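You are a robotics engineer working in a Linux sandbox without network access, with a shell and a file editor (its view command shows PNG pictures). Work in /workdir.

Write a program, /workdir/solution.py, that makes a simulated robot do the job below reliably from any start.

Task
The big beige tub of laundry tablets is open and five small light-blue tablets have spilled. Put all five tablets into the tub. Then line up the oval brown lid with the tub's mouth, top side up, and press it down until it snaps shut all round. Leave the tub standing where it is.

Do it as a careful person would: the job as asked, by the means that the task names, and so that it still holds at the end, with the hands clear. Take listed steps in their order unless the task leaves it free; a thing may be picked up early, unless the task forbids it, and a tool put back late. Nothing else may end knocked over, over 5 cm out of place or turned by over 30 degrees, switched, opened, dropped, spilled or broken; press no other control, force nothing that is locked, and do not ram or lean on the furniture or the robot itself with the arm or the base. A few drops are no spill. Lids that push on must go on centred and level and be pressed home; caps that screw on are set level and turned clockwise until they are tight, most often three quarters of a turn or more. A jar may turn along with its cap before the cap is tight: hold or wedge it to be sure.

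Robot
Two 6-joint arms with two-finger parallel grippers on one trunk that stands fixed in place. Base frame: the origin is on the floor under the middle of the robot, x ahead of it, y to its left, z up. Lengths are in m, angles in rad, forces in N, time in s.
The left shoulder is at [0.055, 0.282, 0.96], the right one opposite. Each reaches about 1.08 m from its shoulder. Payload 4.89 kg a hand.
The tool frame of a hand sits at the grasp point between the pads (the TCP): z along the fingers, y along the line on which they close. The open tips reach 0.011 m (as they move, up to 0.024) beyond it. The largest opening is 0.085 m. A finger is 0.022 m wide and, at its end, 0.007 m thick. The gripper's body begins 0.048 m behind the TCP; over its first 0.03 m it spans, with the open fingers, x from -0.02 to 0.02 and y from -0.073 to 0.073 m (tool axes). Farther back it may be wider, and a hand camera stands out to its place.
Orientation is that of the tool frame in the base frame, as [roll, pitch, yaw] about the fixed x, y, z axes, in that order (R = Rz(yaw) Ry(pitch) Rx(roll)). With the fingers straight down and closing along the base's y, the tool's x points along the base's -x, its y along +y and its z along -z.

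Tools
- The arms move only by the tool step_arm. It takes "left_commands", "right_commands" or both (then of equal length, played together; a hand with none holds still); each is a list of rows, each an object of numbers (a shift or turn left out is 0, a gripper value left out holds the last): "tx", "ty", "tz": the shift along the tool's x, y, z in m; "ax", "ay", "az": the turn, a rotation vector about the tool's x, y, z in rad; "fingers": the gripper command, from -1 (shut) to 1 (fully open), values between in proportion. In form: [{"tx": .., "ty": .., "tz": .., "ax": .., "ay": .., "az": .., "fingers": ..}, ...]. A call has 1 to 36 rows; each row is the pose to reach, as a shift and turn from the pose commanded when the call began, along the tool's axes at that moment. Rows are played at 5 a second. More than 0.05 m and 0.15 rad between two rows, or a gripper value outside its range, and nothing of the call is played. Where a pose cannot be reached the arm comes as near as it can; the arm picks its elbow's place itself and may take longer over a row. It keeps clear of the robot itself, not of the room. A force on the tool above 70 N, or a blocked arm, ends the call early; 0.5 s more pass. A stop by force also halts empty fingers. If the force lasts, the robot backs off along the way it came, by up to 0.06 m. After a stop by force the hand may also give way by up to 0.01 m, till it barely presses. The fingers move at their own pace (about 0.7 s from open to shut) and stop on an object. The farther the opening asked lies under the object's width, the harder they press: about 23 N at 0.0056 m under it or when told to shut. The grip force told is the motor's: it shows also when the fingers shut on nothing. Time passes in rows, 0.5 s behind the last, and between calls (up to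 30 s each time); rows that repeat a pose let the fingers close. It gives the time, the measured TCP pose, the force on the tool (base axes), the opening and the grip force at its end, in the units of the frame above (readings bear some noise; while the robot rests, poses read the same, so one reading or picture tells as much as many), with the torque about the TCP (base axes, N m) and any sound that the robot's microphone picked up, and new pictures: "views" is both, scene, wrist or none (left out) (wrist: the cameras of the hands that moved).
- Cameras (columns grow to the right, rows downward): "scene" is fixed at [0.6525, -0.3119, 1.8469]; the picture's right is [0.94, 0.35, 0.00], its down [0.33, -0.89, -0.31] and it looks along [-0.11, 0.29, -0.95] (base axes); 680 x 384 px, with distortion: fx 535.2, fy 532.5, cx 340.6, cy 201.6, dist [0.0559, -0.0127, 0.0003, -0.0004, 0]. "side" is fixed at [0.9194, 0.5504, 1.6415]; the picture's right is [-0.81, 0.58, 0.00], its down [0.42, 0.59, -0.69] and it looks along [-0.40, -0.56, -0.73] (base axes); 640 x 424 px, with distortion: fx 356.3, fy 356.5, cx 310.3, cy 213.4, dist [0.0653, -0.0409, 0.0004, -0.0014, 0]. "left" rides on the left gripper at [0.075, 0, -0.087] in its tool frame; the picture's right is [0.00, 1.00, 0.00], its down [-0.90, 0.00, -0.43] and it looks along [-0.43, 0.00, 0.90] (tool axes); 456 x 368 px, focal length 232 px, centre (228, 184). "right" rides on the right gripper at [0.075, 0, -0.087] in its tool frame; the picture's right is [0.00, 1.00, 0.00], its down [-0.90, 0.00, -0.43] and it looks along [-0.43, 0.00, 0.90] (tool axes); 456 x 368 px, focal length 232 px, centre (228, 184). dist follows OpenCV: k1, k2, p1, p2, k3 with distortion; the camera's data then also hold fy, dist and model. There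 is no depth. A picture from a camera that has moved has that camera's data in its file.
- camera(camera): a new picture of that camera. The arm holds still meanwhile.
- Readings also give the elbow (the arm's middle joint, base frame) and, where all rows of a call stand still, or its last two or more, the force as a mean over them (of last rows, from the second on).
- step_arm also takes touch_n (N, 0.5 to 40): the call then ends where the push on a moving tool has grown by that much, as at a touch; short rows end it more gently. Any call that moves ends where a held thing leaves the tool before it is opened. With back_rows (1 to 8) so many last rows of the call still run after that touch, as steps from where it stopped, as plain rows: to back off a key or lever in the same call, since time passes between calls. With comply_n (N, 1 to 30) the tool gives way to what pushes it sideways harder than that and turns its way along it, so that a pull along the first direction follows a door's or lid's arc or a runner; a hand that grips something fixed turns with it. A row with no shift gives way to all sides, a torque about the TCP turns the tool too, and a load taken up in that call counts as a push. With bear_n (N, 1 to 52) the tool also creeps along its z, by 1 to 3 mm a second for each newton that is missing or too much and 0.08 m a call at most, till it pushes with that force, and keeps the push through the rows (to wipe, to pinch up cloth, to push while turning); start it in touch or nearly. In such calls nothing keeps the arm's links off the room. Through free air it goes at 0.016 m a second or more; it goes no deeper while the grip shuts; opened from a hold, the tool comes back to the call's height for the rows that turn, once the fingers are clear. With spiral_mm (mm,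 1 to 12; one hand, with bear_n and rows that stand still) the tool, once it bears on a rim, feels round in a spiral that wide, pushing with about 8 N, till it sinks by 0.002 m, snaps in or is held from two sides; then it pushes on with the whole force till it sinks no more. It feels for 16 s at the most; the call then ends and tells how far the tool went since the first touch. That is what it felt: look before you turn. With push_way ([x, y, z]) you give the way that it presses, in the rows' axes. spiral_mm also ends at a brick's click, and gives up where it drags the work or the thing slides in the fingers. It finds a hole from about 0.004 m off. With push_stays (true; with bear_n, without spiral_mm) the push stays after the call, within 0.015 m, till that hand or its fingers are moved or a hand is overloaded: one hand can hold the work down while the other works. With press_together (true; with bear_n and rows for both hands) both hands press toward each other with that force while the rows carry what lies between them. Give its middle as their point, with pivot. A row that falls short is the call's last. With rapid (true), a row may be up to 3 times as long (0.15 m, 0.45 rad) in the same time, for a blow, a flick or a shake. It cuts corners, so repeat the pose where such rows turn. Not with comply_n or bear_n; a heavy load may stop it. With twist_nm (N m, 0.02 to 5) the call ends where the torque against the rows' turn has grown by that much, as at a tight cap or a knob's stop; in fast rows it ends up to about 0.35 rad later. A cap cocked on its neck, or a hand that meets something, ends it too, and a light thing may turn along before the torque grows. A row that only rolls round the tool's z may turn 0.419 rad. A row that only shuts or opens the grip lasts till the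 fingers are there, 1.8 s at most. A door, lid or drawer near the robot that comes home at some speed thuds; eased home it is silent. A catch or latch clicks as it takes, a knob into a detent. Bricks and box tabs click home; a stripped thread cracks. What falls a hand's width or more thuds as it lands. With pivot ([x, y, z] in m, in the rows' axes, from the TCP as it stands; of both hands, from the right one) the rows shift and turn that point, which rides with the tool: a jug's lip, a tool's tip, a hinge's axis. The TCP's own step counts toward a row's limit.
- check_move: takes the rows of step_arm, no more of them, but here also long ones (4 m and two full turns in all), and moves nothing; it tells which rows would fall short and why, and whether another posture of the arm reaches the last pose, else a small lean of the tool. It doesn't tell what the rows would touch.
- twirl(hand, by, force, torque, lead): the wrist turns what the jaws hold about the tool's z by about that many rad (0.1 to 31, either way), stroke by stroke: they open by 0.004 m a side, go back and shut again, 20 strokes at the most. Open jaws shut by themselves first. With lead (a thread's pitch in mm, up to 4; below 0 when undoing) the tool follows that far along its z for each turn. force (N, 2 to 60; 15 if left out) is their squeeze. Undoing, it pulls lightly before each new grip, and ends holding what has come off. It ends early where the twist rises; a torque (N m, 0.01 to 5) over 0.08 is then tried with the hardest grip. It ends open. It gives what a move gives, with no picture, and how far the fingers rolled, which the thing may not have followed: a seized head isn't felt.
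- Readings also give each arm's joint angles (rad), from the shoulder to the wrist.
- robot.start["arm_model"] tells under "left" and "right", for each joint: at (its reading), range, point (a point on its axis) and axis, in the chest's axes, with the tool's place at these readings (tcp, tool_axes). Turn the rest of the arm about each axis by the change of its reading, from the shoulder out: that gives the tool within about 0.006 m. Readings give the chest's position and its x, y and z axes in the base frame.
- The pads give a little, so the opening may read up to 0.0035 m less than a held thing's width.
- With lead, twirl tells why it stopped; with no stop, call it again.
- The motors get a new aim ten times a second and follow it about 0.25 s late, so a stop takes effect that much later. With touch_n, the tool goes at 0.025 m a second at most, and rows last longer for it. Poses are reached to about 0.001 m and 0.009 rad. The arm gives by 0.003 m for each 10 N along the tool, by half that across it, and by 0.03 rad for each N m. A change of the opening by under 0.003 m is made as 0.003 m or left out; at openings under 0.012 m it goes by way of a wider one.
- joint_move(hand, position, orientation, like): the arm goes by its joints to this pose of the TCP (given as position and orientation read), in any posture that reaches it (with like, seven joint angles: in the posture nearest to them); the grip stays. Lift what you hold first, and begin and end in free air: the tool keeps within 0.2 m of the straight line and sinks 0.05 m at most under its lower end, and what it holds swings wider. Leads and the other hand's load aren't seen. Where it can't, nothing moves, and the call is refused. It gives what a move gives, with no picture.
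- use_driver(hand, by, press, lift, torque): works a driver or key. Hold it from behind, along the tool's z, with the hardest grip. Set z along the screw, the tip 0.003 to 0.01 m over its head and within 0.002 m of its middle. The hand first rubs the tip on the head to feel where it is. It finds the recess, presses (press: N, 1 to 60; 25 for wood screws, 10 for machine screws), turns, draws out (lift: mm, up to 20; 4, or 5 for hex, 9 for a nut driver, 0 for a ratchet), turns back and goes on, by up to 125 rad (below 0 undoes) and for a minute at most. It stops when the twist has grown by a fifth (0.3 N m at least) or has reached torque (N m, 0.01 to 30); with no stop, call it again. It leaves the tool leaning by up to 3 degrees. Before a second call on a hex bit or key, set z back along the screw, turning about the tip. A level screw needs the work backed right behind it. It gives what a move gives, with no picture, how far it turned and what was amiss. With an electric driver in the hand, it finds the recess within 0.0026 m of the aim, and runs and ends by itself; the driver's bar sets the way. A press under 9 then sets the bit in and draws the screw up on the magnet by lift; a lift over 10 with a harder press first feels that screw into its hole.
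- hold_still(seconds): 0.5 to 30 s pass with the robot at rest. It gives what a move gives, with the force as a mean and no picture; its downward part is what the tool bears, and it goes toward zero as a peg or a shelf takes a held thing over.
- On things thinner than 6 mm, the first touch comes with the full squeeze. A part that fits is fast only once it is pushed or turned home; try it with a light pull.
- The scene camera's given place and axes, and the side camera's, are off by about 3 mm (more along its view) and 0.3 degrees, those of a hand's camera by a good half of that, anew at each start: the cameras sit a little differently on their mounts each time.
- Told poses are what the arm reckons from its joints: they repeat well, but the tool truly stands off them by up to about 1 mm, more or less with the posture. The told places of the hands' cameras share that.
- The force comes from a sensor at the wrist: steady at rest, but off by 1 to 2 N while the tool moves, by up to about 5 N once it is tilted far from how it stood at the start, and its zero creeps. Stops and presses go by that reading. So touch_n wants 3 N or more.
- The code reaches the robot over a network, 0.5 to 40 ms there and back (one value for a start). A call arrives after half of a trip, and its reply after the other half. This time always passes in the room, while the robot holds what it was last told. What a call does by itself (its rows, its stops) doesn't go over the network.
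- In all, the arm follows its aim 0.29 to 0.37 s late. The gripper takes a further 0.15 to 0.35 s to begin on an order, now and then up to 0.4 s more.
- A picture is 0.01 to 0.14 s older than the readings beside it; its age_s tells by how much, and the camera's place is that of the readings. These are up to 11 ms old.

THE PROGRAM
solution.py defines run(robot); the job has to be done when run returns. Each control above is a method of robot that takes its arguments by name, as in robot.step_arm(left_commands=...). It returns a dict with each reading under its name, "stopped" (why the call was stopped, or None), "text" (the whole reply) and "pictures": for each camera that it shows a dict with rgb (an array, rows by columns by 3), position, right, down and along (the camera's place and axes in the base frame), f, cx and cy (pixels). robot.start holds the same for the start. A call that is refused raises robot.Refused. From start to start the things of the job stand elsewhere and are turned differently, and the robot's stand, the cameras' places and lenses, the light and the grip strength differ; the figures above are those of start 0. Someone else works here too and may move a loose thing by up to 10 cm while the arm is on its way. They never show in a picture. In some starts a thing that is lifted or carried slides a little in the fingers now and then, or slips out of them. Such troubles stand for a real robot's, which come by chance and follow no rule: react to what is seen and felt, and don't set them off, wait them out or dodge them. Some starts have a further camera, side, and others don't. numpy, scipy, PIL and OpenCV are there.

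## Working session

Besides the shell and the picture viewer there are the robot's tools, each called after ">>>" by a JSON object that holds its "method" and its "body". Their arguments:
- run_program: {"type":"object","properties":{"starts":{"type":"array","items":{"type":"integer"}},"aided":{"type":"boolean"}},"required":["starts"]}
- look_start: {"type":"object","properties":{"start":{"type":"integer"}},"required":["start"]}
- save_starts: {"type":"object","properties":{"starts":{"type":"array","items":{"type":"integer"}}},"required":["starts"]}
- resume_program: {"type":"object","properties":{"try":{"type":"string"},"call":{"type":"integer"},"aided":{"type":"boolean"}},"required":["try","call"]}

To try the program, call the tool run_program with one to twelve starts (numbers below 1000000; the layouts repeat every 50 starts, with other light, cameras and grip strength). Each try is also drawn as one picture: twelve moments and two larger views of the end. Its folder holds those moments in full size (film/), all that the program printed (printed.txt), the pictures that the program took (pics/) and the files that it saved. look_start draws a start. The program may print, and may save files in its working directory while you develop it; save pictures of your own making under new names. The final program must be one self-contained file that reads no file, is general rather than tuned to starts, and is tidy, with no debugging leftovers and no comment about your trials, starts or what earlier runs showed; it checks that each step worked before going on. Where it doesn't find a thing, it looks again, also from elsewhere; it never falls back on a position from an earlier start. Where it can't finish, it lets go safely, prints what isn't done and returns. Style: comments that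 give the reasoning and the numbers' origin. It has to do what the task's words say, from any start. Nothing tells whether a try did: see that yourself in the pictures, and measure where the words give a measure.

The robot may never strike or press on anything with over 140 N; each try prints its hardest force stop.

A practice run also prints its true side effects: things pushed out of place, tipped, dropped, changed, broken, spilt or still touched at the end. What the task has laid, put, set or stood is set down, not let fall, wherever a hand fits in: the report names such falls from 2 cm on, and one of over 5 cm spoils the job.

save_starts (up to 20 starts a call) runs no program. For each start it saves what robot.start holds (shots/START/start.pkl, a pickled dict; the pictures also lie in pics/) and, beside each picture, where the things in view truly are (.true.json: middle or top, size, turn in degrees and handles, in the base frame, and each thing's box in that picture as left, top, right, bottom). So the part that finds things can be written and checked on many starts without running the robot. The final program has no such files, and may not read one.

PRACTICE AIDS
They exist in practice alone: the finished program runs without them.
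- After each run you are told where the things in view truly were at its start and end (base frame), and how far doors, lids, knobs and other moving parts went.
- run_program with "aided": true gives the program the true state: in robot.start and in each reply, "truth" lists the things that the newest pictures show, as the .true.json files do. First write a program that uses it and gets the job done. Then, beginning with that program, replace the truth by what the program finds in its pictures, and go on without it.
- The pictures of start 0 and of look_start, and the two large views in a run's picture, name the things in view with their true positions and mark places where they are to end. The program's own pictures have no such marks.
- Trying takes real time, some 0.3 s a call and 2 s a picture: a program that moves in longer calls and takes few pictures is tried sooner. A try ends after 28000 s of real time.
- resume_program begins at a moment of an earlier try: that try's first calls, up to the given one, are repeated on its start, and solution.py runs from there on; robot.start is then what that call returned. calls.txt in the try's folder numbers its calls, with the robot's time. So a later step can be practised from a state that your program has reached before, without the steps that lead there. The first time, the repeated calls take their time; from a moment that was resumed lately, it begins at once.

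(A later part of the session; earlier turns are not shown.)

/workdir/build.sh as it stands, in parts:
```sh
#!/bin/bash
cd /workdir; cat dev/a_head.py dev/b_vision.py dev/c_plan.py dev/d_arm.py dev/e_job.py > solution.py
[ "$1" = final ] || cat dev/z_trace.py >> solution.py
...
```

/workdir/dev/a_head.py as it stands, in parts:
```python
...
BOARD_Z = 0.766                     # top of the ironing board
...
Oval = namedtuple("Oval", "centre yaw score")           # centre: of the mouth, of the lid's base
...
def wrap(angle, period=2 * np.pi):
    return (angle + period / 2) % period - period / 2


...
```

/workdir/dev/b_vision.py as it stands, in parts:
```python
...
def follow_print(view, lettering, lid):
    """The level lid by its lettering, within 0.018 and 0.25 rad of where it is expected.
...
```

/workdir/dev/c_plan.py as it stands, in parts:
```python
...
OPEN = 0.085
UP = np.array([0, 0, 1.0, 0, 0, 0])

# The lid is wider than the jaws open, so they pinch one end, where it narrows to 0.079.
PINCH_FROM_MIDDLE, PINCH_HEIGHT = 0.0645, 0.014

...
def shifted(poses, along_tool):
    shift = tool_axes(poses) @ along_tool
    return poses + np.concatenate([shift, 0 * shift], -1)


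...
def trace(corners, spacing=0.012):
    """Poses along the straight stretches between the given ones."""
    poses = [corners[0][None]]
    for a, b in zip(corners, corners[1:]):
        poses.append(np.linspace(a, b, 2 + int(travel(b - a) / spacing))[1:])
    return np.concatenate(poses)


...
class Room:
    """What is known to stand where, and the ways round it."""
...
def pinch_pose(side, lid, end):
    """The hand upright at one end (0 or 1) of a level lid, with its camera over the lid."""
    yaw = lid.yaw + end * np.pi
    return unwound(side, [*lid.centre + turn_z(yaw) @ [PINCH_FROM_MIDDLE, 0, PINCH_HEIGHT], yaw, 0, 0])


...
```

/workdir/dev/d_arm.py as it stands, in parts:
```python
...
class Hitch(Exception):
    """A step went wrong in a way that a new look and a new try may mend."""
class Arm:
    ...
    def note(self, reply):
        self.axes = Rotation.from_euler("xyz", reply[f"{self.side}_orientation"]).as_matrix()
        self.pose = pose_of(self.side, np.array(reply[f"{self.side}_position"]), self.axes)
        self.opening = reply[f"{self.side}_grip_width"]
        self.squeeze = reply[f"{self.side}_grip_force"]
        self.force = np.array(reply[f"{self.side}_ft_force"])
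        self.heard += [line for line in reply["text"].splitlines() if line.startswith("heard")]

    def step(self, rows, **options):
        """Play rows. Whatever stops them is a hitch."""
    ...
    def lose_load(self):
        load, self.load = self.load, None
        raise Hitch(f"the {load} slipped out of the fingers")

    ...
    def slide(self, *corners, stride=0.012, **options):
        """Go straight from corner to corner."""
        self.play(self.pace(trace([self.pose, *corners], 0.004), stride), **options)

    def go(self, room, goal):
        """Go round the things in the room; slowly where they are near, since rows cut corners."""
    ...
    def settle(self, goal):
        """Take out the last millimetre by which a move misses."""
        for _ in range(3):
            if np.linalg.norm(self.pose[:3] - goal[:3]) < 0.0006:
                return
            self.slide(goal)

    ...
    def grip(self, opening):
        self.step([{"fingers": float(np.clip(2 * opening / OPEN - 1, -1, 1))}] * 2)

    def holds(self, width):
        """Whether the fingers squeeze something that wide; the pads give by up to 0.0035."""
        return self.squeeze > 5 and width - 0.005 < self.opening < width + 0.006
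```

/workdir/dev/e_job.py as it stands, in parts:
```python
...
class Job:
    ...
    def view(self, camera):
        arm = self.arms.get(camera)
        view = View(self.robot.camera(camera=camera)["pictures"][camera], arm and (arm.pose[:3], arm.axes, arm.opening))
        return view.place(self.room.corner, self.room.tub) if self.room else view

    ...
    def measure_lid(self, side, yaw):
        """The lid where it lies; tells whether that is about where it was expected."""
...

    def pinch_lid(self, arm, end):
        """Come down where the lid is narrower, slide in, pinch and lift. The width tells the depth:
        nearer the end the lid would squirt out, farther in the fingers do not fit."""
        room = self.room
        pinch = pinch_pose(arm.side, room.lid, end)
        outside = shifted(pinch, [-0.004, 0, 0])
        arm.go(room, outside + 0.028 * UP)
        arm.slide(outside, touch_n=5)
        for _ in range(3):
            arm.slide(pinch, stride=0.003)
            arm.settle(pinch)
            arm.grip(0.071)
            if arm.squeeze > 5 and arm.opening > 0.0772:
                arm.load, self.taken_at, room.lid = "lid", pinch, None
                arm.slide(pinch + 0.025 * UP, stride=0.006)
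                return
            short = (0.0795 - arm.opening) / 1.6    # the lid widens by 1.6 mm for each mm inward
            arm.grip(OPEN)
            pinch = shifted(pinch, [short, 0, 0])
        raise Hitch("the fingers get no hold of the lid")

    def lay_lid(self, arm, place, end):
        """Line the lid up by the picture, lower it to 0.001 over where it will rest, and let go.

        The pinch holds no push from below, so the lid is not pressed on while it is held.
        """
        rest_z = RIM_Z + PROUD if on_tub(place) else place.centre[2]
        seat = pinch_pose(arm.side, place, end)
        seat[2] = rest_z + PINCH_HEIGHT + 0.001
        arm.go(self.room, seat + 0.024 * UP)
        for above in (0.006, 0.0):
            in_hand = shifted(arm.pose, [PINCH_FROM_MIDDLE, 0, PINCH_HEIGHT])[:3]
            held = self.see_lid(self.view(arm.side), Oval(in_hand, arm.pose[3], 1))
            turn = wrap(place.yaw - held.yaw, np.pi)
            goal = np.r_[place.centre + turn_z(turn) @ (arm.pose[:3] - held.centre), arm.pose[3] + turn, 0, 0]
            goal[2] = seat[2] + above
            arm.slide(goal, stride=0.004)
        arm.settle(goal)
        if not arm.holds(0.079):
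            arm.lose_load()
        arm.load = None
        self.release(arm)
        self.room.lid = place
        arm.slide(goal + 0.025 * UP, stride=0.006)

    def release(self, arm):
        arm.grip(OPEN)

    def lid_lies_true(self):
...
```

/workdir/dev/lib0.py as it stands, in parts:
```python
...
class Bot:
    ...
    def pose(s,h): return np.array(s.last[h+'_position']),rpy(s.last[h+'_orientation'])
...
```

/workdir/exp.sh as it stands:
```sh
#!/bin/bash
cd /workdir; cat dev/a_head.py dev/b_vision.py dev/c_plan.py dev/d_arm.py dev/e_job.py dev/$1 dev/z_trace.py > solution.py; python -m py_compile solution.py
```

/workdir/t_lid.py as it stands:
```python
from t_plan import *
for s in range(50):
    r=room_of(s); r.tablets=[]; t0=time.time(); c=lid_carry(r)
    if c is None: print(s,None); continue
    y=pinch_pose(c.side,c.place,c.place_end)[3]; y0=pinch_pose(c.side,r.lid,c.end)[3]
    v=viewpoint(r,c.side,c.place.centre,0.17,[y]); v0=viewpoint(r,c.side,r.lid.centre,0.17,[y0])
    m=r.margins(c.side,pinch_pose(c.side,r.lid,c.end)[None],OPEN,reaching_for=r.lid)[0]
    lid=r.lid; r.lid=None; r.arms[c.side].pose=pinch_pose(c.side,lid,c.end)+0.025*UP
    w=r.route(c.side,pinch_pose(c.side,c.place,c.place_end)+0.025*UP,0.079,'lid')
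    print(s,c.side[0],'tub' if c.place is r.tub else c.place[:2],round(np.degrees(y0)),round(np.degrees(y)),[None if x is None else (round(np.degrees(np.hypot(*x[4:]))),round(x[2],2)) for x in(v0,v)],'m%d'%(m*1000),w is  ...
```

```bash
cd /workdir && cat > ed.py <<'EOF'
def sub(f,old,new):
    s=open(f).read(); assert s.count(old)==1,(f,old[:50],s.count(old)); open(f,'w').write(s.replace(old,new))
def between(f,a,b,new):
    s=open(f).read(); i=s.index(a); j=s.index(b,i) if b else len(s); open(f,'w').write(s[:i]+new+s[j:])
A,B,C,D,E=['dev/'+f for f in ('a_head.py','b_vision.py','c_plan.py','d_arm.py','e_job.py')]
EOF
python - <<'EOF'
from ed import *
sub(C,'''# The lid is wider than the jaws open, so they pinch one end, where it narrows to 0.079.
PINCH_FROM_MIDDLE, PINCH_HEIGHT = 0.0645, 0.014''','''# The lid is wider than the jaws open, so they pinch one end. It narrows by about 1 mm for each mm
# outward; under a width of 0.079 it tapers too fast to be held, so the pinch is midway to 0.085.
PINCH_FROM_MIDDLE, PINCH_HEIGHT, PINCH_WIDTH = 0.0615, 0.014, 0.082
CLEAR_OF_LID = np.array([-0.006, 0, 0])     # this far back the open fingers have 0.004 to spare a side''')
between(E,'    def pinch_lid','    def lay_lid','''    def pinch_lid(self, arm, end):
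        """Come down where the lid is narrower, slide in, pinch and lift. The width tells the depth."""
        room = self.room
        pinch = pinch_pose(arm.side, room.lid, end)
        outside = shifted(pinch, CLEAR_OF_LID)
        arm.go(room, outside + 0.028 * UP)
        arm.slide(outside, touch_n=5)
        for _ in range(3):
            arm.slide(pinch, stride=0.003)
            arm.settle(pinch)
            arm.grip(0.078)                 # no farther, or a shallow pinch would squirt the lid out
            if arm.squeeze > 5 and arm.opening > 0.0797:
                arm.load, self.taken_at, room.lid = "lid", pinch, None
                arm.grip(0.074)
                arm.slide(pinch + 0.025 * UP, stride=0.006)
                return
            pinch = shifted(pinch, [PINCH_WIDTH - arm.opening, 0, 0])
            arm.grip(OPEN)
        raise Hitch("the fingers get no hold of the lid")

''')
sub(E,'''        if not arm.holds(0.079):
            arm.lose_load()
        arm.load = None
        self.release(arm)
        self.room.lid = place
        arm.slide(goal + 0.025 * UP, stride=0.006)

    def release(self, arm):
        arm.grip(OPEN)
''','''        if not arm.holds(PINCH_WIDTH):
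            arm.lose_load()
        arm.load, self.room.lid = None, place
        arm.grip(OPEN)
        arm.slide(*shifted(goal, CLEAR_OF_LID) + np.outer([0.003, 0.025], UP), stride=0.006)
''')
EOF
python t_lid.py 2>&1 | sed 's/np.float64//g' | grep -v ' r tub' | cut -c1-150; ./build.sh
```

```text
8 r (array([ 0.69 , -0.262,  0.766]), 0) -90 0 [(0, (0.84)), (0, (0.84))] m27 True 0.1
11 r (array([ 0.74 , -0.212,  0.766]), 0) 90 0 [(0, (0.84)), (0, (0.84))] m32 True 0.1
12 r (array([ 0.71 , -0.242,  0.766]), 0) 90 0 [(0, (0.84)), (0, (0.84))] m32 True 0.1
22 l tub 90 65 [(0, (0.84)), (0, (1.06))] m19 True 0.2
23 l tub 90 118 [(0, (0.84)), (0, (1.06))] m29 True 0.2
43 l tub 90 132 [(0, (0.84)), (0, (1.06))] m18 True 0.2
1363 solution.py
```

>>> {"method": "run_program", "body": {"starts": [0,2,3,8,9,22]}}

```text
start 0: the program ran to its end; ended at 299 s after 153 calls; force stops 0; side effects: none; picture: runs/017_start0/film.png
truly, at the start (base frame, m): laundry tablet middle [0.817, 0.263, 0.775], turned -114.0 degrees; laundry tablet tub middle [0.62, -0.024, 0.872], turned 91.0 degrees; laundry tablet middle [0.695, 0.197, 0.775], turned 148.0 degrees; laundry tablet middle [0.669, 0.276, 0.775], turned 91.0 degrees; laundry tablet middle [0.834, 0.05, 0.775], turned 40.0 degrees; laundry tablet middle [0.632, 0.156, 0.775], turned 103.0 degrees
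truly, at the end (base frame, m): laundry tablet tub middle [0.621, -0.021, 0.872], turned 91.0 degrees
truly, parts that move: contact plate of the iron dock slides from 0 (shut) to 4 (open) mm: -0 at the start, -0 to -0 on the way, -0 at the end; iron dial turns from 0 (shut) to 180 (open) degrees: 180 at the start, 180 to 180 on the way, 180 at the end; top desk drawer slides from 0 (shut) to 400 (open) mm: 0 at the start, 0 to 0 on the way, 0 at the end; relay flag of the iron dock slides from 0 (shut) to 3 (open) mm: -0 at the start, -0 to -0 on the way, -0 at the end; iron box flap turns from 0 (shut) to 150 (open) degrees: 11.9 at the start, 11.9 to 11.9 on the way, 11.9 at the end; clothes peg jaw turns from 0 (shut) to 18 (open) degrees: -0 at the start, -0 to -0 on the way, -0 at the end; clothes peg jaw turns from 0 (shut) to 18 (open) degrees: -0 at the start, -0 to -0 on the way, -0 at the end; wide desk drawer slides from 0 (shut) to 400 (open) mm: 0 at the start, 0 to 0 on the way, 0 at the end
Trying again: the lid slipped out of the fingers.
Trying again: the lid slipped out of the fingers.

start 2: the program ran to its end; ended at 234 s after 116 calls; force stops 0; side effects: none; picture: runs/017_start2/film.png
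truly, at the start (base frame, m): laundry tablet middle [0.837, 0.214, 0.775], turned -84.0 degrees; laundry tablet tub middle [0.695, 0.042, 0.872], turned 92.0 degrees; laundry tablet middle [0.802, 0.284, 0.775], turned 24.0 degrees; laundry tablet middle [0.582, 0.264, 0.775], turned 24.0 degrees; laundry tablet middle [0.648, 0.347, 0.775], turned 18.0 degrees; laundry tablet middle [0.558, 0.016, 0.775], turned -133.0 degrees
truly, at the end (base frame, m): laundry tablet tub middle [0.696, 0.042, 0.872], turned 92.0 degrees
truly, parts that move: top desk drawer slides from 0 (shut) to 400 (open) mm: 0 at the start, 0 to 0 on the way, 0 at the end; contact plate of the iron dock slides from 0 (shut) to 4 (open) mm: -0 at the start, -0 to -0 on the way, -0 at the end; iron dial turns from 0 (shut) to 180 (open) degrees: 180 at the start, 180 to 180 on the way, 180 at the end; iron box lid turns from 0 (shut) to 110 (open) degrees: 100 at the start, 100 to 100 on the way, 100 at the end; iron box flap turns from 0 (shut) to 150 (open) degrees: 11.9 at the start, 11.9 to 11.9 on the way, 11.9 at the end; clothes peg jaw turns from 0 (shut) to 18 (open) degrees: -0 at the start, -0 to -0 on the way, -0 at the end; clothes peg jaw turns from 0 (shut) to 18 (open) degrees: -0 at the start, -0 to -0 on the way, -0 at the end; wide desk drawer slides from 0 (shut) to 400 (open) mm: 0 at the start, 0 to 0 on the way, 0 at the end

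start 3: the program ran to its end; ended at 545 s after 282 calls; force stops 0; side effects: tab tub/cap was dropped, not set down; picture: runs/017_start3/film.png
truly, at the start (base frame, m): laundry tablet middle [0.861, 0.111, 0.775], turned -145.0 degrees; laundry tablet tub middle [0.75, 0.01, 0.872], turned -90.0 degrees; laundry tablet middle [0.77, 0.233, 0.775], turned -25.0 degrees; laundry tablet middle [0.643, 0.059, 0.775], turned -180.0 degrees; laundry tablet middle [0.632, 0.255, 0.775], turned -120.0 degrees; laundry tablet middle [0.64, 0.153, 0.775], turned -87.0 degrees
truly, at the end (base frame, m): laundry tablet middle [0.773, 0.065, 0.784], turned 141.0 degrees; laundry tablet tub middle [0.749, 0.009, 0.872], turned -90.0 degrees; laundry tablet middle [0.746, 0.007, 0.807], turned -177.0 degrees
truly, parts that move: top desk drawer slides from 0 (shut) to 400 (open) mm: 0 at the start, 0 to 0 on the way, 0 at the end; contact plate of the iron dock slides from 0 (shut) to 4 (open) mm: -0 at the start, -0 to -0 on the way, -0 at the end; iron dial turns from 0 (shut) to 180 (open) degrees: 180 at the start, 180 to 180 on the way, 180 at the end; iron box lid turns from 0 (shut) to 110 (open) degrees: 100 at the start, 100 to 100 on the way, 100 at the end; iron box flap turns from 0 (shut) to 150 (open) degrees: 11.9 at the start, 11.9 to 11.9 on the way, 11.9 at the end; wide desk drawer slides from 0 (shut) to 400 (open) mm: 0 at the start, 0 to 0 on the way, 0 at the end; clothes peg jaw turns from 0 (shut) to 18 (open) degrees: -0 at the start, -0 to -0 on the way, -0 at the end; clothes peg jaw turns from 0 (shut) to 18 (open) degrees: -0 at the start, -0 to -0 on the way, -0 at the end
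Trying again: the tablet slipped out of the fingers.
Trying again: the tablet slipped out of the fingers.
Trying again: the lid slipped out of the fingers.
Trying again: the lid slipped out of the fingers.
Trying again: the lid slipped out of the fingers.
Trying again: the lid is not level where it should be.
Trying again: stopped in row 2 (right hand): the held thing left the tool.
Trying again: stopped in row 6 (right hand): the held thing left the tool.
Trying again: the lid slipped out of the fingers.
Trying again: the lid is not level where it should be.
Trying again: the lid slipped out of the fingers.
Trying again: the lid slipped out of the fingers.
Trying again: the lid does not lie flat.
Not done: the lid is not shut.

start 8: the program ran to its end; ended at 338 s after 159 calls; force stops 0; side effects: none; picture: runs/017_start8/film.png
truly, at the start (base frame, m): laundry tablet middle [0.663, 0.146, 0.775], turned 82.0 degrees; laundry tablet tub middle [0.782, -0.008, 0.872], turned 11.0 degrees; laundry tablet middle [0.813, 0.231, 0.775], turned -159.0 degrees; laundry tablet middle [0.815, 0.124, 0.775], turned 154.0 degrees; laundry tablet middle [0.736, 0.127, 0.775], turned 20.0 degrees; laundry tablet middle [0.621, 0.012, 0.775], turned -3.0 degrees
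truly, at the end (base frame, m): laundry tablet tub middle [0.782, -0.008, 0.872], turned 11.0 degrees
truly, parts that move: contact plate of the iron dock slides from 0 (shut) to 4 (open) mm: -0 at the start, -0 to -0 on the way, -0 at the end; top desk drawer slides from 0 (shut) to 400 (open) mm: 0 at the start, 0 to 0 on the way, 0 at the end; iron dial turns from 0 (shut) to 180 (open) degrees: 180 at the start, 180 to 180 on the way, 180 at the end; iron box lid turns from 0 (shut) to 110 (open) degrees: 100 at the start, 100 to 100 on the way, 100 at the end; iron box flap turns from 0 (shut) to 150 (open) degrees: 11.9 at the start, 11.9 to 11.9 on the way, 11.9 at the end; wide desk drawer slides from 0 (shut) to 400 (open) mm: 0 at the start, 0 to 0 on the way, 0 at the end; clothes peg jaw turns from 0 (shut) to 18 (open) degrees: -0 at the start, -0 to -0 on the way, -0 at the end; clothes peg jaw turns from 0 (shut) to 18 (open) degrees: -0 at the start, -0 to -0 on the way, -0 at the end
Trying again: a tablet does not keep its place.
Trying again: a tablet does not keep its place.

start 9: the program ran to its end; ended at 289 s after 150 calls; force stops 0; side effects: none; picture: runs/017_start9/film.png
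truly, at the start (base frame, m): laundry tablet middle [0.806, -0.033, 0.775], turned -87.0 degrees; laundry tablet tub middle [0.7, 0.01, 0.872], turned -90.0 degrees; laundry tablet middle [0.556, 0.275, 0.775], turned -138.0 degrees; laundry tablet middle [0.683, 0.278, 0.775], turned 55.0 degrees; laundry tablet middle [0.628, 0.201, 0.775], turned 138.0 degrees; laundry tablet middle [0.575, 0.075, 0.775], turned -20.0 degrees
truly, at the end (base frame, m): laundry tablet tub middle [0.7, 0.01, 0.872], turned -90.0 degrees; laundry tablet middle [0.697, 0.07, 0.779], turned -178.0 degrees
truly, parts that move: top desk drawer slides from 0 (shut) to 400 (open) mm: 0 at the start, 0 to 0 on the way, 0 at the end; contact plate of the iron dock slides from 0 (shut) to 4 (open) mm: -0 at the start, -0 to -0 on the way, -0 at the end; iron dial turns from 0 (shut) to 180 (open) degrees: 180 at the start, 180 to 180 on the way, 180 at the end; iron box lid turns from 0 (shut) to 110 (open) degrees: 100 at the start, 100 to 100 on the way, 100 at the end; iron box flap turns from 0 (shut) to 150 (open) degrees: 11.9 at the start, 11.9 to 11.9 on the way, 11.9 at the end; wide desk drawer slides from 0 (shut) to 400 (open) mm: 0 at the start, 0 to 0 on the way, 0 at the end; clothes peg jaw turns from 0 (shut) to 18 (open) degrees: -0 at the start, -0 to -0 on the way, -0 at the end; clothes peg jaw turns from 0 (shut) to 18 (open) degrees: -0 at the start, -0 to -0 on the way, -0 at the end
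Trying again: a tablet does not keep its place.
Trying again: a tablet does not keep its place.
Trying again: no hand can get at a tablet.

start 22: the program ran to its end; ended at 246 s after 124 calls; force stops 0; side effects: none; picture: runs/017_start22/film.png
truly, at the start (base frame, m): laundry tablet middle [0.683, 0.237, 0.775], turned 171.0 degrees; laundry tablet tub middle [0.795, 0.074, 0.872], turned 65.0 degrees; laundry tablet middle [0.603, 0.254, 0.775], turned 91.0 degrees; laundry tablet middle [0.643, 0.33, 0.775], turned -89.0 degrees; laundry tablet middle [0.85, 0.334, 0.775], turned 55.0 degrees; laundry tablet middle [0.623, 0.07, 0.775], turned 49.0 degrees
truly, at the end (base frame, m): laundry tablet tub middle [0.795, 0.073, 0.872], turned 65.0 degrees
truly, parts that move: top desk drawer slides from 0 (shut) to 400 (open) mm: 0 at the start, 0 to 0 on the way, 0 at the end; contact plate of the iron dock slides from 0 (shut) to 4 (open) mm: -0 at the start, -0 to -0 on the way, -0 at the end; iron dial turns from 0 (shut) to 180 (open) degrees: 180 at the start, 180 to 180 on the way, 180 at the end; iron box lid turns from 0 (shut) to 110 (open) degrees: 100 at the start, 100 to 100 on the way, 100 at the end; iron box flap turns from 0 (shut) to 150 (open) degrees: 11.9 at the start, 11.9 to 11.9 on the way, 11.9 at the end; wide desk drawer slides from 0 (shut) to 400 (open) mm: 0 at the start, 0 to 0 on the way, 0 at the end; clothes peg jaw turns from 0 (shut) to 18 (open) degrees: -0 at the start, -0 to -0 on the way, -0 at the end; clothes peg jaw turns from 0 (shut) to 18 (open) degrees: -0 at the start, -0 to -0 on the way, -0 at the end
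Trying again: the fingers missed a tablet.
```

```bash
cd /workdir && cat > tv.sh <<'EOF'
#!/bin/bash
# tv.sh run start from-pattern [n]
sed -n "/$3/,\$p" runs/$1_start$2/trace.txt | sed 's/; the commanded pose.*//; s/stopped in row/ROW/; s/ hand): the held thing left the tool/) LEFT/; s/, /,/g; s/ [0-9.]*s$//' | grep -v 'find_tablets \[\]\|> look_at\|> see_lid\|> note_things\|> let_go' | cut -c1-${5:-170} | head -${4:-80}
EOF
chmod +x tv.sh; ./tv.sh 017 0 close_tub 110 | grep -v 'pic\|fit_mouth'
```

```text
> close_tub
> carry_lid
    lid_carry [right,1,O([0.6185,-0.0244,0.9785] y90.5 s0.68),1]
> measure_mouth right
  #67 t167 r n14 [0.6186,-0.0547,1.0566] [-89.6,-0.2,0.1] F [0.2,-0.4,-0.5] w 0.0851 0.2 
> measure_lid right
  #69 t171 r n15 [0.6491,-0.278,0.8511] [-89.6,0.4,0.0] F [0.4,0.0,-0.1] w 0.0851 0.0 
    find_lid O([0.649,-0.251,0.766] y90.0 s0.88)
    fit_lid O([0.6497,-0.2515,0.7646] y90.0 s0.83)
> pinch_lid
  #71 t173 r n5 [0.6497,-0.3192,0.808] [-90.1,-0.0,-0.2] F [0.3,0.2,-0.3] w 0.0851 0.1 
  #72 t175 r n4 [0.6496,-0.3192,0.7802] [-90.1,-0.0,-0.2] F [-0.1,-0.3,-0.7] w 0.0851 0.1 
  #73 t176 r n4 [0.6496,-0.3128,0.7802] [-90.1,-0.2,0.2] F [-0.3,-0.4,-0.8] w 0.0851 0.1 
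  #74 t178 r n2 [0.6496,-0.3127,0.7805] [-90.1,-0.2,0.2] F [-0.6,-0.7,-0.6] w 0.0807 17.6 
  #75 t180 r n2 [0.6495,-0.3127,0.7805] [-90.1,-0.2,0.3] F [-1.6,-1.3,4.6] w 0.0807 22.5 
  #76 t182 r n6 [0.6502,-0.3123,0.8042] [-90.1,0.2,-0.0] F [0.2,-0.3,-1.5] w 0.0807 21.8 
> lay_lid
  #77 t184 r n19 [0.6492,-0.2519,1.0181] [-78.4,0.0,-0.4] F [0.0,-1.3,-0.7] w 0.0741 0.0 ROW 11 (right) LEFT
> recover the lid slipped out of the fingers
> survey
  #78 t188 r n12 [0.4002,-0.3598,1.2199] [-0.1,-0.1,0.1] F [0.4,0.0,-1.2] w 0.0741 0.1 
  #79 t189 r n2 [0.4003,-0.3598,1.2199] [-0.1,-0.2,0.1] F [1.0,-0.1,-1.6] w 0.0849 0.0 
    find_lid O([0.639,-0.21,0.766] y96.0 s0.90)
    find_lid None
    find_tub O([0.6173,-0.0194,0.9781] y91.9 s0.66)
    find_lid O([0.639,-0.21,0.766] y96.0 s0.88)
    find_lid None
> carry_lid
    lid_carry [right,1,O([0.6173,-0.0194,0.9781] y91.9 s0.66),1]
> measure_mouth right
  #84 t197 r n14 [0.6174,-0.0506,1.0557] [-87.9,0.4,-0.2] F [0.3,0.2,-0.5] w 0.0849 0.0 
> measure_lid right
  #86 t200 r n14 [0.6362,-0.2434,0.8508] [-84.1,4.0,1.4] F [0.1,0.1,-0.7] w 0.0849 0.0 
    find_lid O([0.643,-0.215,0.766] y96.0 s0.88)
    fit_lid O([0.642,-0.2165,0.7649] y97.6 s0.72)
> pinch_lid
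  #88 t202 r n5 [0.6508,-0.2832,0.8077] [-82.4,-0.1,0.2] F [-0.2,0.6,-0.6] w 0.0849 0.0 
  #89 t204 r n4 [0.6506,-0.2832,0.7802] [-82.4,-0.0,0.1] F [-0.1,0.2,-0.6] w 0.0849 0.0 
  #90 t205 r n3 [0.6506,-0.2774,0.7799] [-82.4,-0.0,0.1] F [0.3,-0.6,-0.4] w 0.0849 0.0 
  #91 t207 r n2 [0.6506,-0.2774,0.7802] [-82.0,0.2,-0.1] F [-0.3,-0.7,3.2] w 0.0807 17.2 
  #92 t208 r n2 [0.6505,-0.2774,0.7802] [-82.0,0.2,-0.0] F [0.2,-0.2,1.0] w 0.0807 22.3 
  #93 t210 r n6 [0.6504,-0.2773,0.8042] [-82.6,0.1,-0.3] F [-0.1,0.5,-0.9] w 0.0807 21.7 
> lay_lid
  #94 t216 r n26 [0.6208,-0.088,1.0197] [-89.0,-0.2,0.2] F [0.4,-0.1,-0.2] w 0.0773 18.2 
    follow_print O([0.6197,-0.0214,1.0018] y-88.9 s0.95)
  #96 t219 r n6 [0.6204,-0.092,1.0015] [-89.5,-0.2,0.1] F [0.8,0.0,-0.3] w 0.0773 17.7 
    follow_print O([0.6201,-0.0256,0.9832] y-89.4 s0.95)
  #98 t220 r n3 [0.6193,-0.0924,0.9952] [-89.5,0.4,-0.2] F [0.6,-1.2,0.5] w 0.0692 1.4 ROW 3 (right) LEFT
> recover the lid slipped out of the fingers
  #99 t222 r n6 [0.6191,-0.0922,1.051] [-89.5,0.4,-0.2] F [1.0,0.5,-1.3] w 0.0743 0.2 
> survey
  #100 t225 r n14 [0.3999,-0.3597,1.2202] [-0.1,-0.3,0.1] F [0.8,0.5,-1.2] w 0.0743 0.1 
  #101 t227 r n2 [0.3999,-0.3597,1.2202] [-0.1,-0.3,0.1] F [1.0,0.5,-1.0] w 0.0851 0.1 
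    find_lid None
    find_lid O([0.6175,-0.0157,0.978] y90.0 s0.71)
> lid_lies_true
  #106 t232 r n14 [0.6205,-0.0573,1.0546] [-89.1,0.2,0.0] F [0.0,0.0,-0.5] w 0.0851 0.0 
    follow_print O([0.6192,-0.0225,0.9786] y90.7 s0.99)
> lift_and_lay
> pinch_lid
  #108 t234 r n4 [0.6195,-0.0902,1.0232] [-89.5,0.1,0.1] F [0.0,0.2,0.1] w 0.0851 0.1 
  #109 t236 r n4 [0.6197,-0.0898,0.994] [-89.5,0.1,0.1] F [0.0,-0.3,-0.2] w 0.0851 0.1 
  #110 t237 r n3 [0.6204,-0.0838,0.9941] [-89.0,-0.4,-0.1] F [0.1,-0.3,-1.1] w 0.0851 0.0 
  #111 t238 r n2 [0.6193,-0.0841,0.9953] [-89.5,0.2,-0.4] F [-0.1,-0.6,-1.1] w 0.0851 0.1 
  #112 t240 r n2 [0.6203,-0.0837,0.9943] [-89.5,0.1,0.1] F [0.6,-0.5,-0.6] w 0.0851 0.1 
  #113 t241 r n2 [0.6203,-0.0837,0.9946] [-89.1,0.1,0.1] F [0.2,-0.4,-0.9] w 0.0817 18.2 
  #114 t242 r n2 [0.6203,-0.0837,0.9947] [-89.1,0.1,0.1] F [0.3,0.0,-0.4] w 0.0817 22.8 
  #115 t244 r n6 [0.6197,-0.0844,1.0183] [-89.5,0.1,0.0] F [0.1,-0.1,-1.5] w 0.0817 21.9 
> lay_lid
  #116 t245 r n2 [0.6207,-0.0875,1.0193] [-89.1,0.1,0.0] F [0.4,-0.4,-1.5] w 0.0817 23.2 
    follow_print O([0.6199,-0.0259,1.0029] y-88.7 s0.96)
  #118 t247 r n6 [0.6187,-0.0869,1.0013] [-89.5,-0.1,0.4] F [-0.2,-0.5,-0.6] w 0.0817 22.3 
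    follow_print O([0.6183,-0.0255,0.9852] y-89.2 s0.96)
  #120 t249 r n3 [0.6203,-0.0874,0.995] [-89.5,0.1,-0.1] F [0.5,-0.3,-0.9] w 0.0817 22.1 
  #121 t250 r n2 [0.6202,-0.0875,0.995] [-89.5,-0.0,-0.1] F [0.2,-0.4,-1.0] w 0.0817 22.1 
  #122 t251 r n2 [0.62,-0.0864,0.9948] [-89.5,-0.0,-0.0] F [0.4,-0.4,-0.6] w 0.0817 22.6 
  #123 t252 r n2 [0.6191,-0.0869,0.9948] [-89.5,-0.0,-0.0] F [0.5,0.1,-0.6] w 0.0817 22.4 
  #124 t254 r n2 [0.6191,-0.0869,0.9948] [-89.5,-0.0,-0.0] F [0.7,0.7,-0.2] w 0.0851 0.0 
  #125 t256 r n6 [0.6202,-0.0928,1.0202] [-89.5,-0.0,-0.0] F [-0.2,-0.1,-0.9] w 0.0851 0.1 
> lid_lies_true
  #126 t257 r n4 [0.6199,-0.0569,1.0546] [-89.5,-0.0,-0.1] F [-0.5,0.0,-1.2] w 0.0851 0.0 
    follow_print O([0.6186,-0.0253,0.9784] y90.8 s0.99)
> press_lid
  #128 t259 r n2 [0.62,-0.0571,1.0546] [-89.3,0.0,0.0] F [-0.1,-0.3,-1.2] w 0.0 18.9 
  #129 t261 r n4 [0.6193,-0.0257,1.0362] [-89.3,0.1,-0.1] F [-0.3,-0.6,-0.4] w 0.0 18.2 
  #130 t262 r n4 [0.6192,-0.0256,1.023] [-89.3,0.1,-0.1] F [1.1,0.2,1.7] w 0.0 13.0 
```

```bash
cd /workdir && grep -B3 'left the tool' runs/017_start3/trace.txt | sed 's/; the commanded pose.*//; s/, /,/g' | cut -c1-190
```

```text
  #44 t109 l n2 [0.8634,0.1129,0.7929] [-144.1,-0.3,0.0] F [0.2,0.1,0.7] w 0.0282 25.2 
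  #45 t111 l n8 [0.8632,0.1134,0.8677] [-144.1,0.3,-0.3] F [0.0,0.1,-0.3] w 0.0282 25.6 
> put_in_tub
  #46 t113 l n15 [0.8654,0.184,1.0244] [-151.5,0.4,-7.8] F [0.6,0.2,0.3] w 0.0192 0.1 stopped in row 6 (left hand): the held thing left the tool
--
    tablet_grasp G(left m0.022 [0.639,0.059,0.794,-0.0,0.15,0.0] o0.052 w0.028) 0.1s
  #68 t168 l n8 [0.6387,0.0594,0.7939] [0.2,8.8,-0.2] F [0.0,0.3,1.2] w 0.0518 0.0 
  #69 t170 l n2 [0.6387,0.0593,0.794] [0.2,8.8,-0.2] F [0.1,0.1,1.4] w 0.0282 26.0 
  #70 t172 l n8 [0.6287,0.0581,0.8686] [-0.4,8.2,0.0] F [0.2,0.6,0.7] w 0.0192 0.0 stopped in row 8 (left hand): the held thing left the tool
--
  #102 t230 r n2 [0.6981,-0.3129,0.7803] [-90.8,0.1,-0.4] F [-0.2,0.4,1.1] w 0.0803 17.7 
  #103 t232 r n6 [0.6982,-0.3129,0.805] [-90.3,-0.1,0.0] F [-0.3,0.9,0.1] w 0.0803 18.1 
> lay_lid
  #104 t234 r n19 [0.7122,-0.2747,0.9244] [-84.4,0.2,0.2] F [-0.4,0.7,0.4] w 0.071 0.0 stopped in row 6 (right hand): the held thing left the tool
--
  #119 t255 r n2 [0.7104,-0.3225,0.7806] [-85.6,0.1,0.4] F [-1.1,0.1,2.5] w 0.0813 17.4 
  #120 t257 r n6 [0.7092,-0.3227,0.8045] [-86.0,0.2,0.0] F [-0.2,0.8,0.0] w 0.0797 19.5 
> lay_lid
  #121 t262 r n21 [0.7522,-0.1043,1.0559] [-97.2,-0.3,-0.6] F [0.0,0.4,0.1] w 0.071 0.1 stopped in row 18 (right hand): the held thing left the tool
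--
  #141 t293 r n2 [0.7035,-0.1672,0.7802] [56.9,-0.1,-0.4] F [0.1,0.6,0.7] w 0.0806 17.8 
  #142 t296 r n6 [0.7029,-0.1682,0.8049] [56.9,-0.2,0.1] F [-0.3,0.6,0.3] w 0.0794 17.7 
> lay_lid
  #143 t297 r n35 [0.7141,-0.176,0.8755] [45.2,0.0,0.1] F [-0.6,0.1,0.1] w 0.0707 0.1 stopped in row 4 (right hand): the held thing left the tool
--
  #179 t370 r n4 [0.7164,-0.1628,0.8084] [52.0,0.2,0.1] F [-0.3,0.4,0.5] w 0.0851 0.1 
  #180 t372 r n4 [0.7167,-0.164,0.7803] [51.5,0.1,0.1] F [-0.4,0.7,1.3] w 0.0851 0.0 
  #181 t374 r n3 [0.7131,-0.1685,0.7796] [52.0,-0.2,0.0] F [0.2,0.5,0.3] w 0.0851 0.1 
  #182 t376 r n2 [0.7131,-0.1685,0.78] [52.0,-0.2,0.0] F [-0.2,0.3,0.7] w 0.0797 3.5 stopped in row 2 (right hand): the held thing left the tool
> recover stopped in row 2 (right hand): the held thing left the tool
> let_go
  #183 t377 r n6 [0.7133,-0.1685,0.8359] [52.0,-0.0,0.1] F [-0.4,0.4,0.5] w 0.0851 0.8 stopped in row 6 (right hand): the held thing left the tool
--
  #201 t407 r n2 [0.7168,-0.1645,0.7799] [51.6,0.1,-0.1] F [0.2,0.6,1.7] w 0.0803 17.1 
  #202 t409 r n6 [0.7175,-0.1645,0.8044] [51.6,0.2,0.1] F [0.1,0.6,-0.1] w 0.0803 19.9 
> lay_lid
  #203 t414 r n36 [0.7349,-0.113,1.0304] [-17.1,-0.2,-0.3] F [-0.3,0.6,0.4] w 0.071 0.0 stopped in row 24 (right hand): the held thing left the tool
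--
  #242 t479 r n2 [0.7558,-0.2458,0.7804] [-100.3,0.1,-0.2] F [0.1,0.9,0.9] w 0.0806 17.8 
  #243 t481 r n6 [0.7561,-0.2462,0.8048] [-99.8,-0.1,0.2] F [-0.8,0.5,0.0] w 0.0806 17.6 
> lay_lid
  #244 t483 r n24 [0.7869,-0.2982,0.9272] [-116.0,-0.0,0.1] F [-0.5,0.2,0.6] w 0.073 0.0 stopped in row 7 (right hand): the held thing left the tool
--
  #265 t516 r n2 [0.81,-0.1937,0.7807] [71.9,-0.3,-0.4] F [-0.9,0.4,0.7] w 0.0816 19.0 
  #266 t518 r n6 [0.8109,-0.1933,0.8043] [71.9,0.1,-0.2] F [-1.0,0.9,-0.1] w 0.0816 19.7 
> lay_lid
  #267 t526 r n36 [0.7603,-0.085,1.0426] [-51.2,0.1,0.1] F [-0.5,0.7,1.1] w 0.0707 0.0 stopped in row 36 (right hand): the held thing left the tool
```

```bash
cd /workdir && ./tv.sh 017 3 close_tub 100 | grep -v 'pic\|fit_mouth\|find_tub\|find_lid None'; grep -c . runs/017_start3/trace.txt
```

```text
> close_tub
> carry_lid
    lid_carry [right,1,O([0.7478,0.009,0.9785] y89.8 s0.80),1]
> measure_mouth right
  #94 t219 r n14 [0.7474,-0.0216,1.0544] [-90.3,0.1,-0.1] F [-0.8,0.2,0.4] w 0.0851 0.1 
> measure_lid right
  #96 t223 r n13 [0.6996,-0.2805,0.8518] [-89.8,-0.1,0.1] F [-0.5,1.0,0.8] w 0.0851 0.0 
    find_lid O([0.697,-0.251,0.766] y90.0 s0.87)
    fit_lid O([0.6984,-0.2514,0.7661] y89.6 s0.83)
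> pinch_lid
  #98 t224 r n4 [0.6975,-0.3192,0.8079] [-90.3,-0.1,0.1] F [-0.1,0.8,0.5] w 0.0851 0.2 
  #99 t226 r n4 [0.6984,-0.3189,0.7801] [-90.3,-0.1,0.1] F [-0.2,0.4,0.3] w 0.0851 0.2 
  #100 t228 r n3 [0.6981,-0.3128,0.7799] [-90.8,-0.0,-0.4] F [-0.1,0.5,0.1] w 0.0851 0.0 
  #101 t229 r n2 [0.6981,-0.3129,0.7803] [-90.8,0.1,-0.4] F [-0.3,0.5,1.2] w 0.0803 17.7 
  #102 t230 r n2 [0.6981,-0.3129,0.7803] [-90.8,0.1,-0.4] F [-0.2,0.4,1.1] w 0.0803 17.7 
  #103 t232 r n6 [0.6982,-0.3129,0.805] [-90.3,-0.1,0.0] F [-0.3,0.9,0.1] w 0.0803 18.1 
> lay_lid
  #104 t234 r n19 [0.7122,-0.2747,0.9244] [-84.4,0.2,0.2] F [-0.4,0.7,0.4] w 0.071 0.0 ROW 6 (right) LEFT
> recover the lid slipped out of the fingers
> survey
  #105 t237 r n13 [0.3997,-0.3598,1.2198] [0.1,-0.0,0.0] F [-0.2,0.9,0.8] w 0.0742 0.0 
  #106 t238 r n2 [0.3998,-0.3598,1.2198] [0.1,-0.0,0.0] F [-0.3,0.6,0.6] w 0.0851 0.0 
    find_lid O([0.705,-0.258,0.766] y90.0 s0.85)
> carry_lid
    lid_carry [right,1,O([0.748,0.0069,0.9792] y89.1 s0.98),1]
> measure_mouth right
  #111 t244 r n14 [0.7477,-0.0251,1.0563] [-91.2,-0.2,-0.1] F [-0.4,0.2,0.5] w 0.0851 0.0 
> measure_lid right
  #113 t248 r n12 [0.7071,-0.2894,0.851] [-90.1,0.2,0.3] F [-0.2,0.9,0.6] w 0.0851 0.0 
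    find_lid O([0.706,-0.263,0.766] y96.0 s0.87)
    fit_lid O([0.7054,-0.2612,0.7662] y94.2 s0.78)
> pinch_lid
  #115 t250 r n5 [0.7103,-0.3286,0.8081] [-85.6,0.2,-0.1] F [-0.3,0.2,0.7] w 0.0851 0.0 
  #116 t251 r n4 [0.7103,-0.3283,0.7803] [-85.6,-0.4,-0.3] F [-0.1,0.6,1.2] w 0.0851 0.1 
  #117 t253 r n3 [0.7103,-0.3224,0.7802] [-85.6,0.1,0.4] F [-0.3,0.3,0.4] w 0.0851 0.1 
  #118 t254 r n2 [0.7104,-0.3224,0.7806] [-85.6,0.1,0.4] F [-0.9,0.2,2.1] w 0.0813 17.9 
  #119 t255 r n2 [0.7104,-0.3225,0.7806] [-85.6,0.1,0.4] F [-1.1,0.1,2.5] w 0.0813 17.4 
  #120 t257 r n6 [0.7092,-0.3227,0.8045] [-86.0,0.2,0.0] F [-0.2,0.8,0.0] w 0.0797 19.5 
> lay_lid
  #121 t262 r n21 [0.7522,-0.1043,1.0559] [-97.2,-0.3,-0.6] F [0.0,0.4,0.1] w 0.071 0.1 ROW 18 (right) LEFT
> recover the lid slipped out of the fingers
> survey
  #122 t265 r n15 [0.4001,-0.36,1.2199] [0.2,0.1,-0.1] F [-0.2,0.6,0.5] w 0.0739 0.2 
  #123 t267 r n2 [0.4003,-0.36,1.2199] [0.2,0.0,-0.1] F [-0.1,0.5,0.4] w 0.0851 0.0 
    find_lid O([0.672,-0.216,0.766] y60.0 s0.86)
> carry_lid
    lid_carry [right,0,O([0.7477,0.0069,0.9791] y89.1 s1.00),1]
> measure_mouth right
  #128 t273 r n14 [0.7478,-0.0252,1.0569] [-91.1,-0.1,0.3] F [0.1,0.4,0.0] w 0.0851 0.1 
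> measure_lid right
  #130 t279 r n29 [0.6885,-0.1895,0.8521] [59.8,0.1,-0.2] F [-0.4,0.6,0.7] w 0.0851 0.1 
    find_lid O([0.673,-0.209,0.766] y54.0 s0.74)
    fit_lid O([0.6712,-0.2171,0.7781] y57.0 s0.86)
> pinch_lid
  #132 t281 r n4 [0.708,-0.1605,0.8078] [57.4,-0.0,-0.2] F [-0.3,0.3,0.7] w 0.0851 0.2 
  #133 t283 r n4 [0.7078,-0.1604,0.7802] [56.9,-0.2,0.3] F [0.0,0.6,0.7] w 0.0851 0.1 
  #134 t284 r n4 [0.7057,-0.1656,0.7803] [56.9,0.0,-0.3] F [-0.4,0.7,0.1] w 0.0851 0.1 
  #135 t285 r n2 [0.7041,-0.166,0.7797] [56.9,0.1,0.3] F [-0.3,0.2,0.8] w 0.0851 0.1 
  #136 t286 r n2 [0.7049,-0.1654,0.7799] [56.9,0.1,0.3] F [-0.2,0.2,-0.1] w 0.0851 0.1 
  #137 t288 r n2 [0.7049,-0.1654,0.7799] [56.9,0.1,0.3] F [-0.4,0.4,0.2] w 0.0794 3.1 
  #138 t289 r n2 [0.7049,-0.1654,0.7799] [56.9,0.1,0.3] F [-0.4,0.5,-0.3] w 0.0848 0.0 
  #139 t290 r n2 [0.7035,-0.1672,0.7799] [56.9,-0.1,-0.4] F [-0.1,0.8,0.3] w 0.0848 0.1 
  #140 t292 r n2 [0.7034,-0.1672,0.7802] [56.9,-0.1,-0.4] F [-0.4,0.5,0.7] w 0.0806 17.8 
  #141 t293 r n2 [0.7035,-0.1672,0.7802] [56.9,-0.1,-0.4] F [0.1,0.6,0.7] w 0.0806 17.8 
  #142 t296 r n6 [0.7029,-0.1682,0.8049] [56.9,-0.2,0.1] F [-0.3,0.6,0.3] w 0.0794 17.7 
> lay_lid
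  #143 t297 r n35 [0.7141,-0.176,0.8755] [45.2,0.0,0.1] F [-0.6,0.1,0.1] w 0.0707 0.1 ROW 4 (right) LEFT
> recover the lid slipped out of the fingers
> survey
  #144 t301 r n14 [0.4001,-0.3598,1.2203] [-0.1,0.1,0.2] F [-0.3,0.2,0.3] w 0.0739 0.1 
  #145 t302 r n2 [0.4001,-0.3598,1.2203] [-0.1,0.1,0.2] F [0.0,-0.1,0.2] w 0.0848 0.1 
621
```

View /workdir/runs/017_start3/film.png

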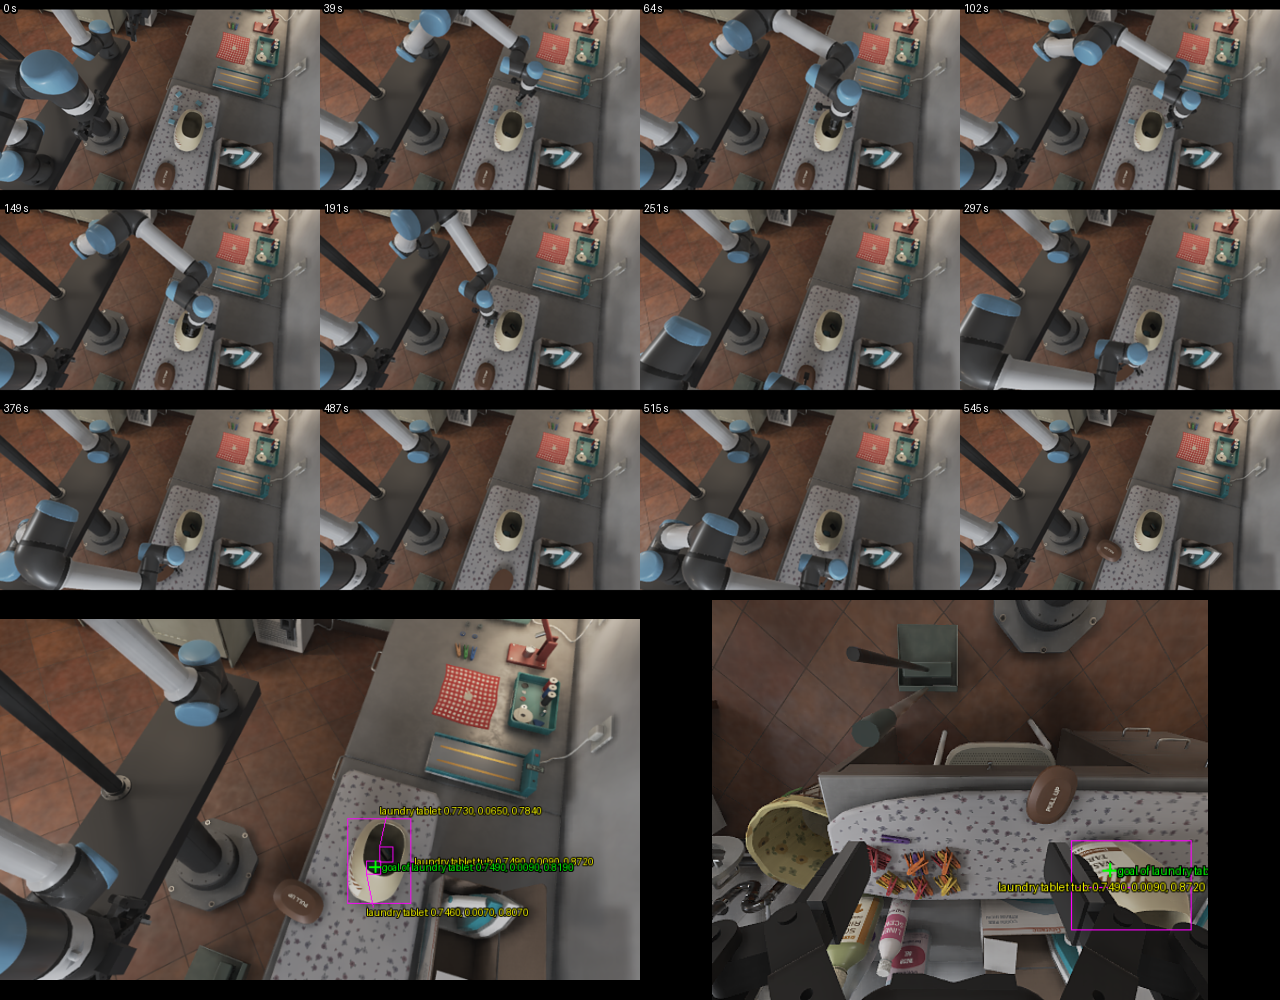

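```bash
cd /workdir && cat > dev/x2.py <<'EOF'

def run(robot):
    job=Job(robot); job.room=room=Room(job.arms,np.array([0.57,0.328]),Oval(np.array([0.748,0.009,0.978]),np.radians(90),1))
    room.lid=home=Oval(np.array([0.699,-0.251,BOARD_Z]),np.pi/2,1)
    arm=job.arms['right']; job.measure_lid('right',-np.pi/2)
    def rel():
        l=follow_print(job.view('right'),job.lettering,Oval(shifted(arm.pose,[0.062,0,0.014])[:3],arm.pose[3],1))
        q=(l.centre-arm.pose[:3])@arm.axes
        return '(%.1f %.1f %.1f y%.1f s%.2f)'%(*(q*1000),np.degrees(wrap(l.yaw-arm.pose[3],np.pi)),l.score), l
    for d,shut in ((0.0605,0.0),(0.0605,0.078),(0.0605,0.07),(0.059,0.0),(0.063,0.0)):
      try:
        p=shifted(pinch_pose('right',room.lid,1),[PINCH_FROM_MIDDLE-d,0,0]); out=shifted(p,[d-0.069,0,0])
        arm.slide(out+0.02*UP,out); arm.slide(p,stride=0.002); arm.settle(p)
        arm.grip(shut); print(d,shut,'shut',rel()[0],arm.opening,arm.squeeze); F0=robot.hold_still(seconds=1)['right_ft_force']
        arm.slide(p+0.02*UP,stride=0.006); r=robot.hold_still(seconds=1); print('  lifted',rel()[0],arm.opening,arm.squeeze,F0,r['right_ft_force'],r['right_torque'])
        arm.note(robot.hold_still(seconds=8)); print('  held',rel()[0],arm.opening,arm.squeeze)
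        for k in range(2):
            arm.step([{'ty':0.02*(-1)**i,'tz':-0.01*(i%2)} for i in range(8)]+[{}]*2); print('  shaken',rel()[0],arm.opening,arm.squeeze)
        arm.slide(p+0.001*UP,stride=0.004); arm.grip(OPEN)
        arm.slide(out,stride=0.003); f,l=rel()
        room.lid=Oval(np.r_[l.centre[:2],BOARD_Z],np.pi/2+wrap(l.yaw-np.pi/2,np.pi),1)
      except Hitch as h:
        print('  ',h)
        with suppress(Hitch): arm.grip(OPEN)
        with suppress(Hitch): arm.slide(arm.pose+0.05*UP)
        job.measure_lid('right',-np.pi/2) or job.measure_lid('right',-np.pi/2)
EOF
./exp.sh x2.py; grep -n '#9[0-4] ' runs/017_start3/trace.txt | cut -c1-100
```

```text
166:  #90 pic scene
167:  #91 pic right
168:  #92 pic left
169:  #93 pic side
184:  #94 t219 r n14 [0.7474, -0.0216, 1.0544] [-90.3, 0.1, -0.1] F [-0.8, 0.2, 0.4] w 0.0851 0.1 
```

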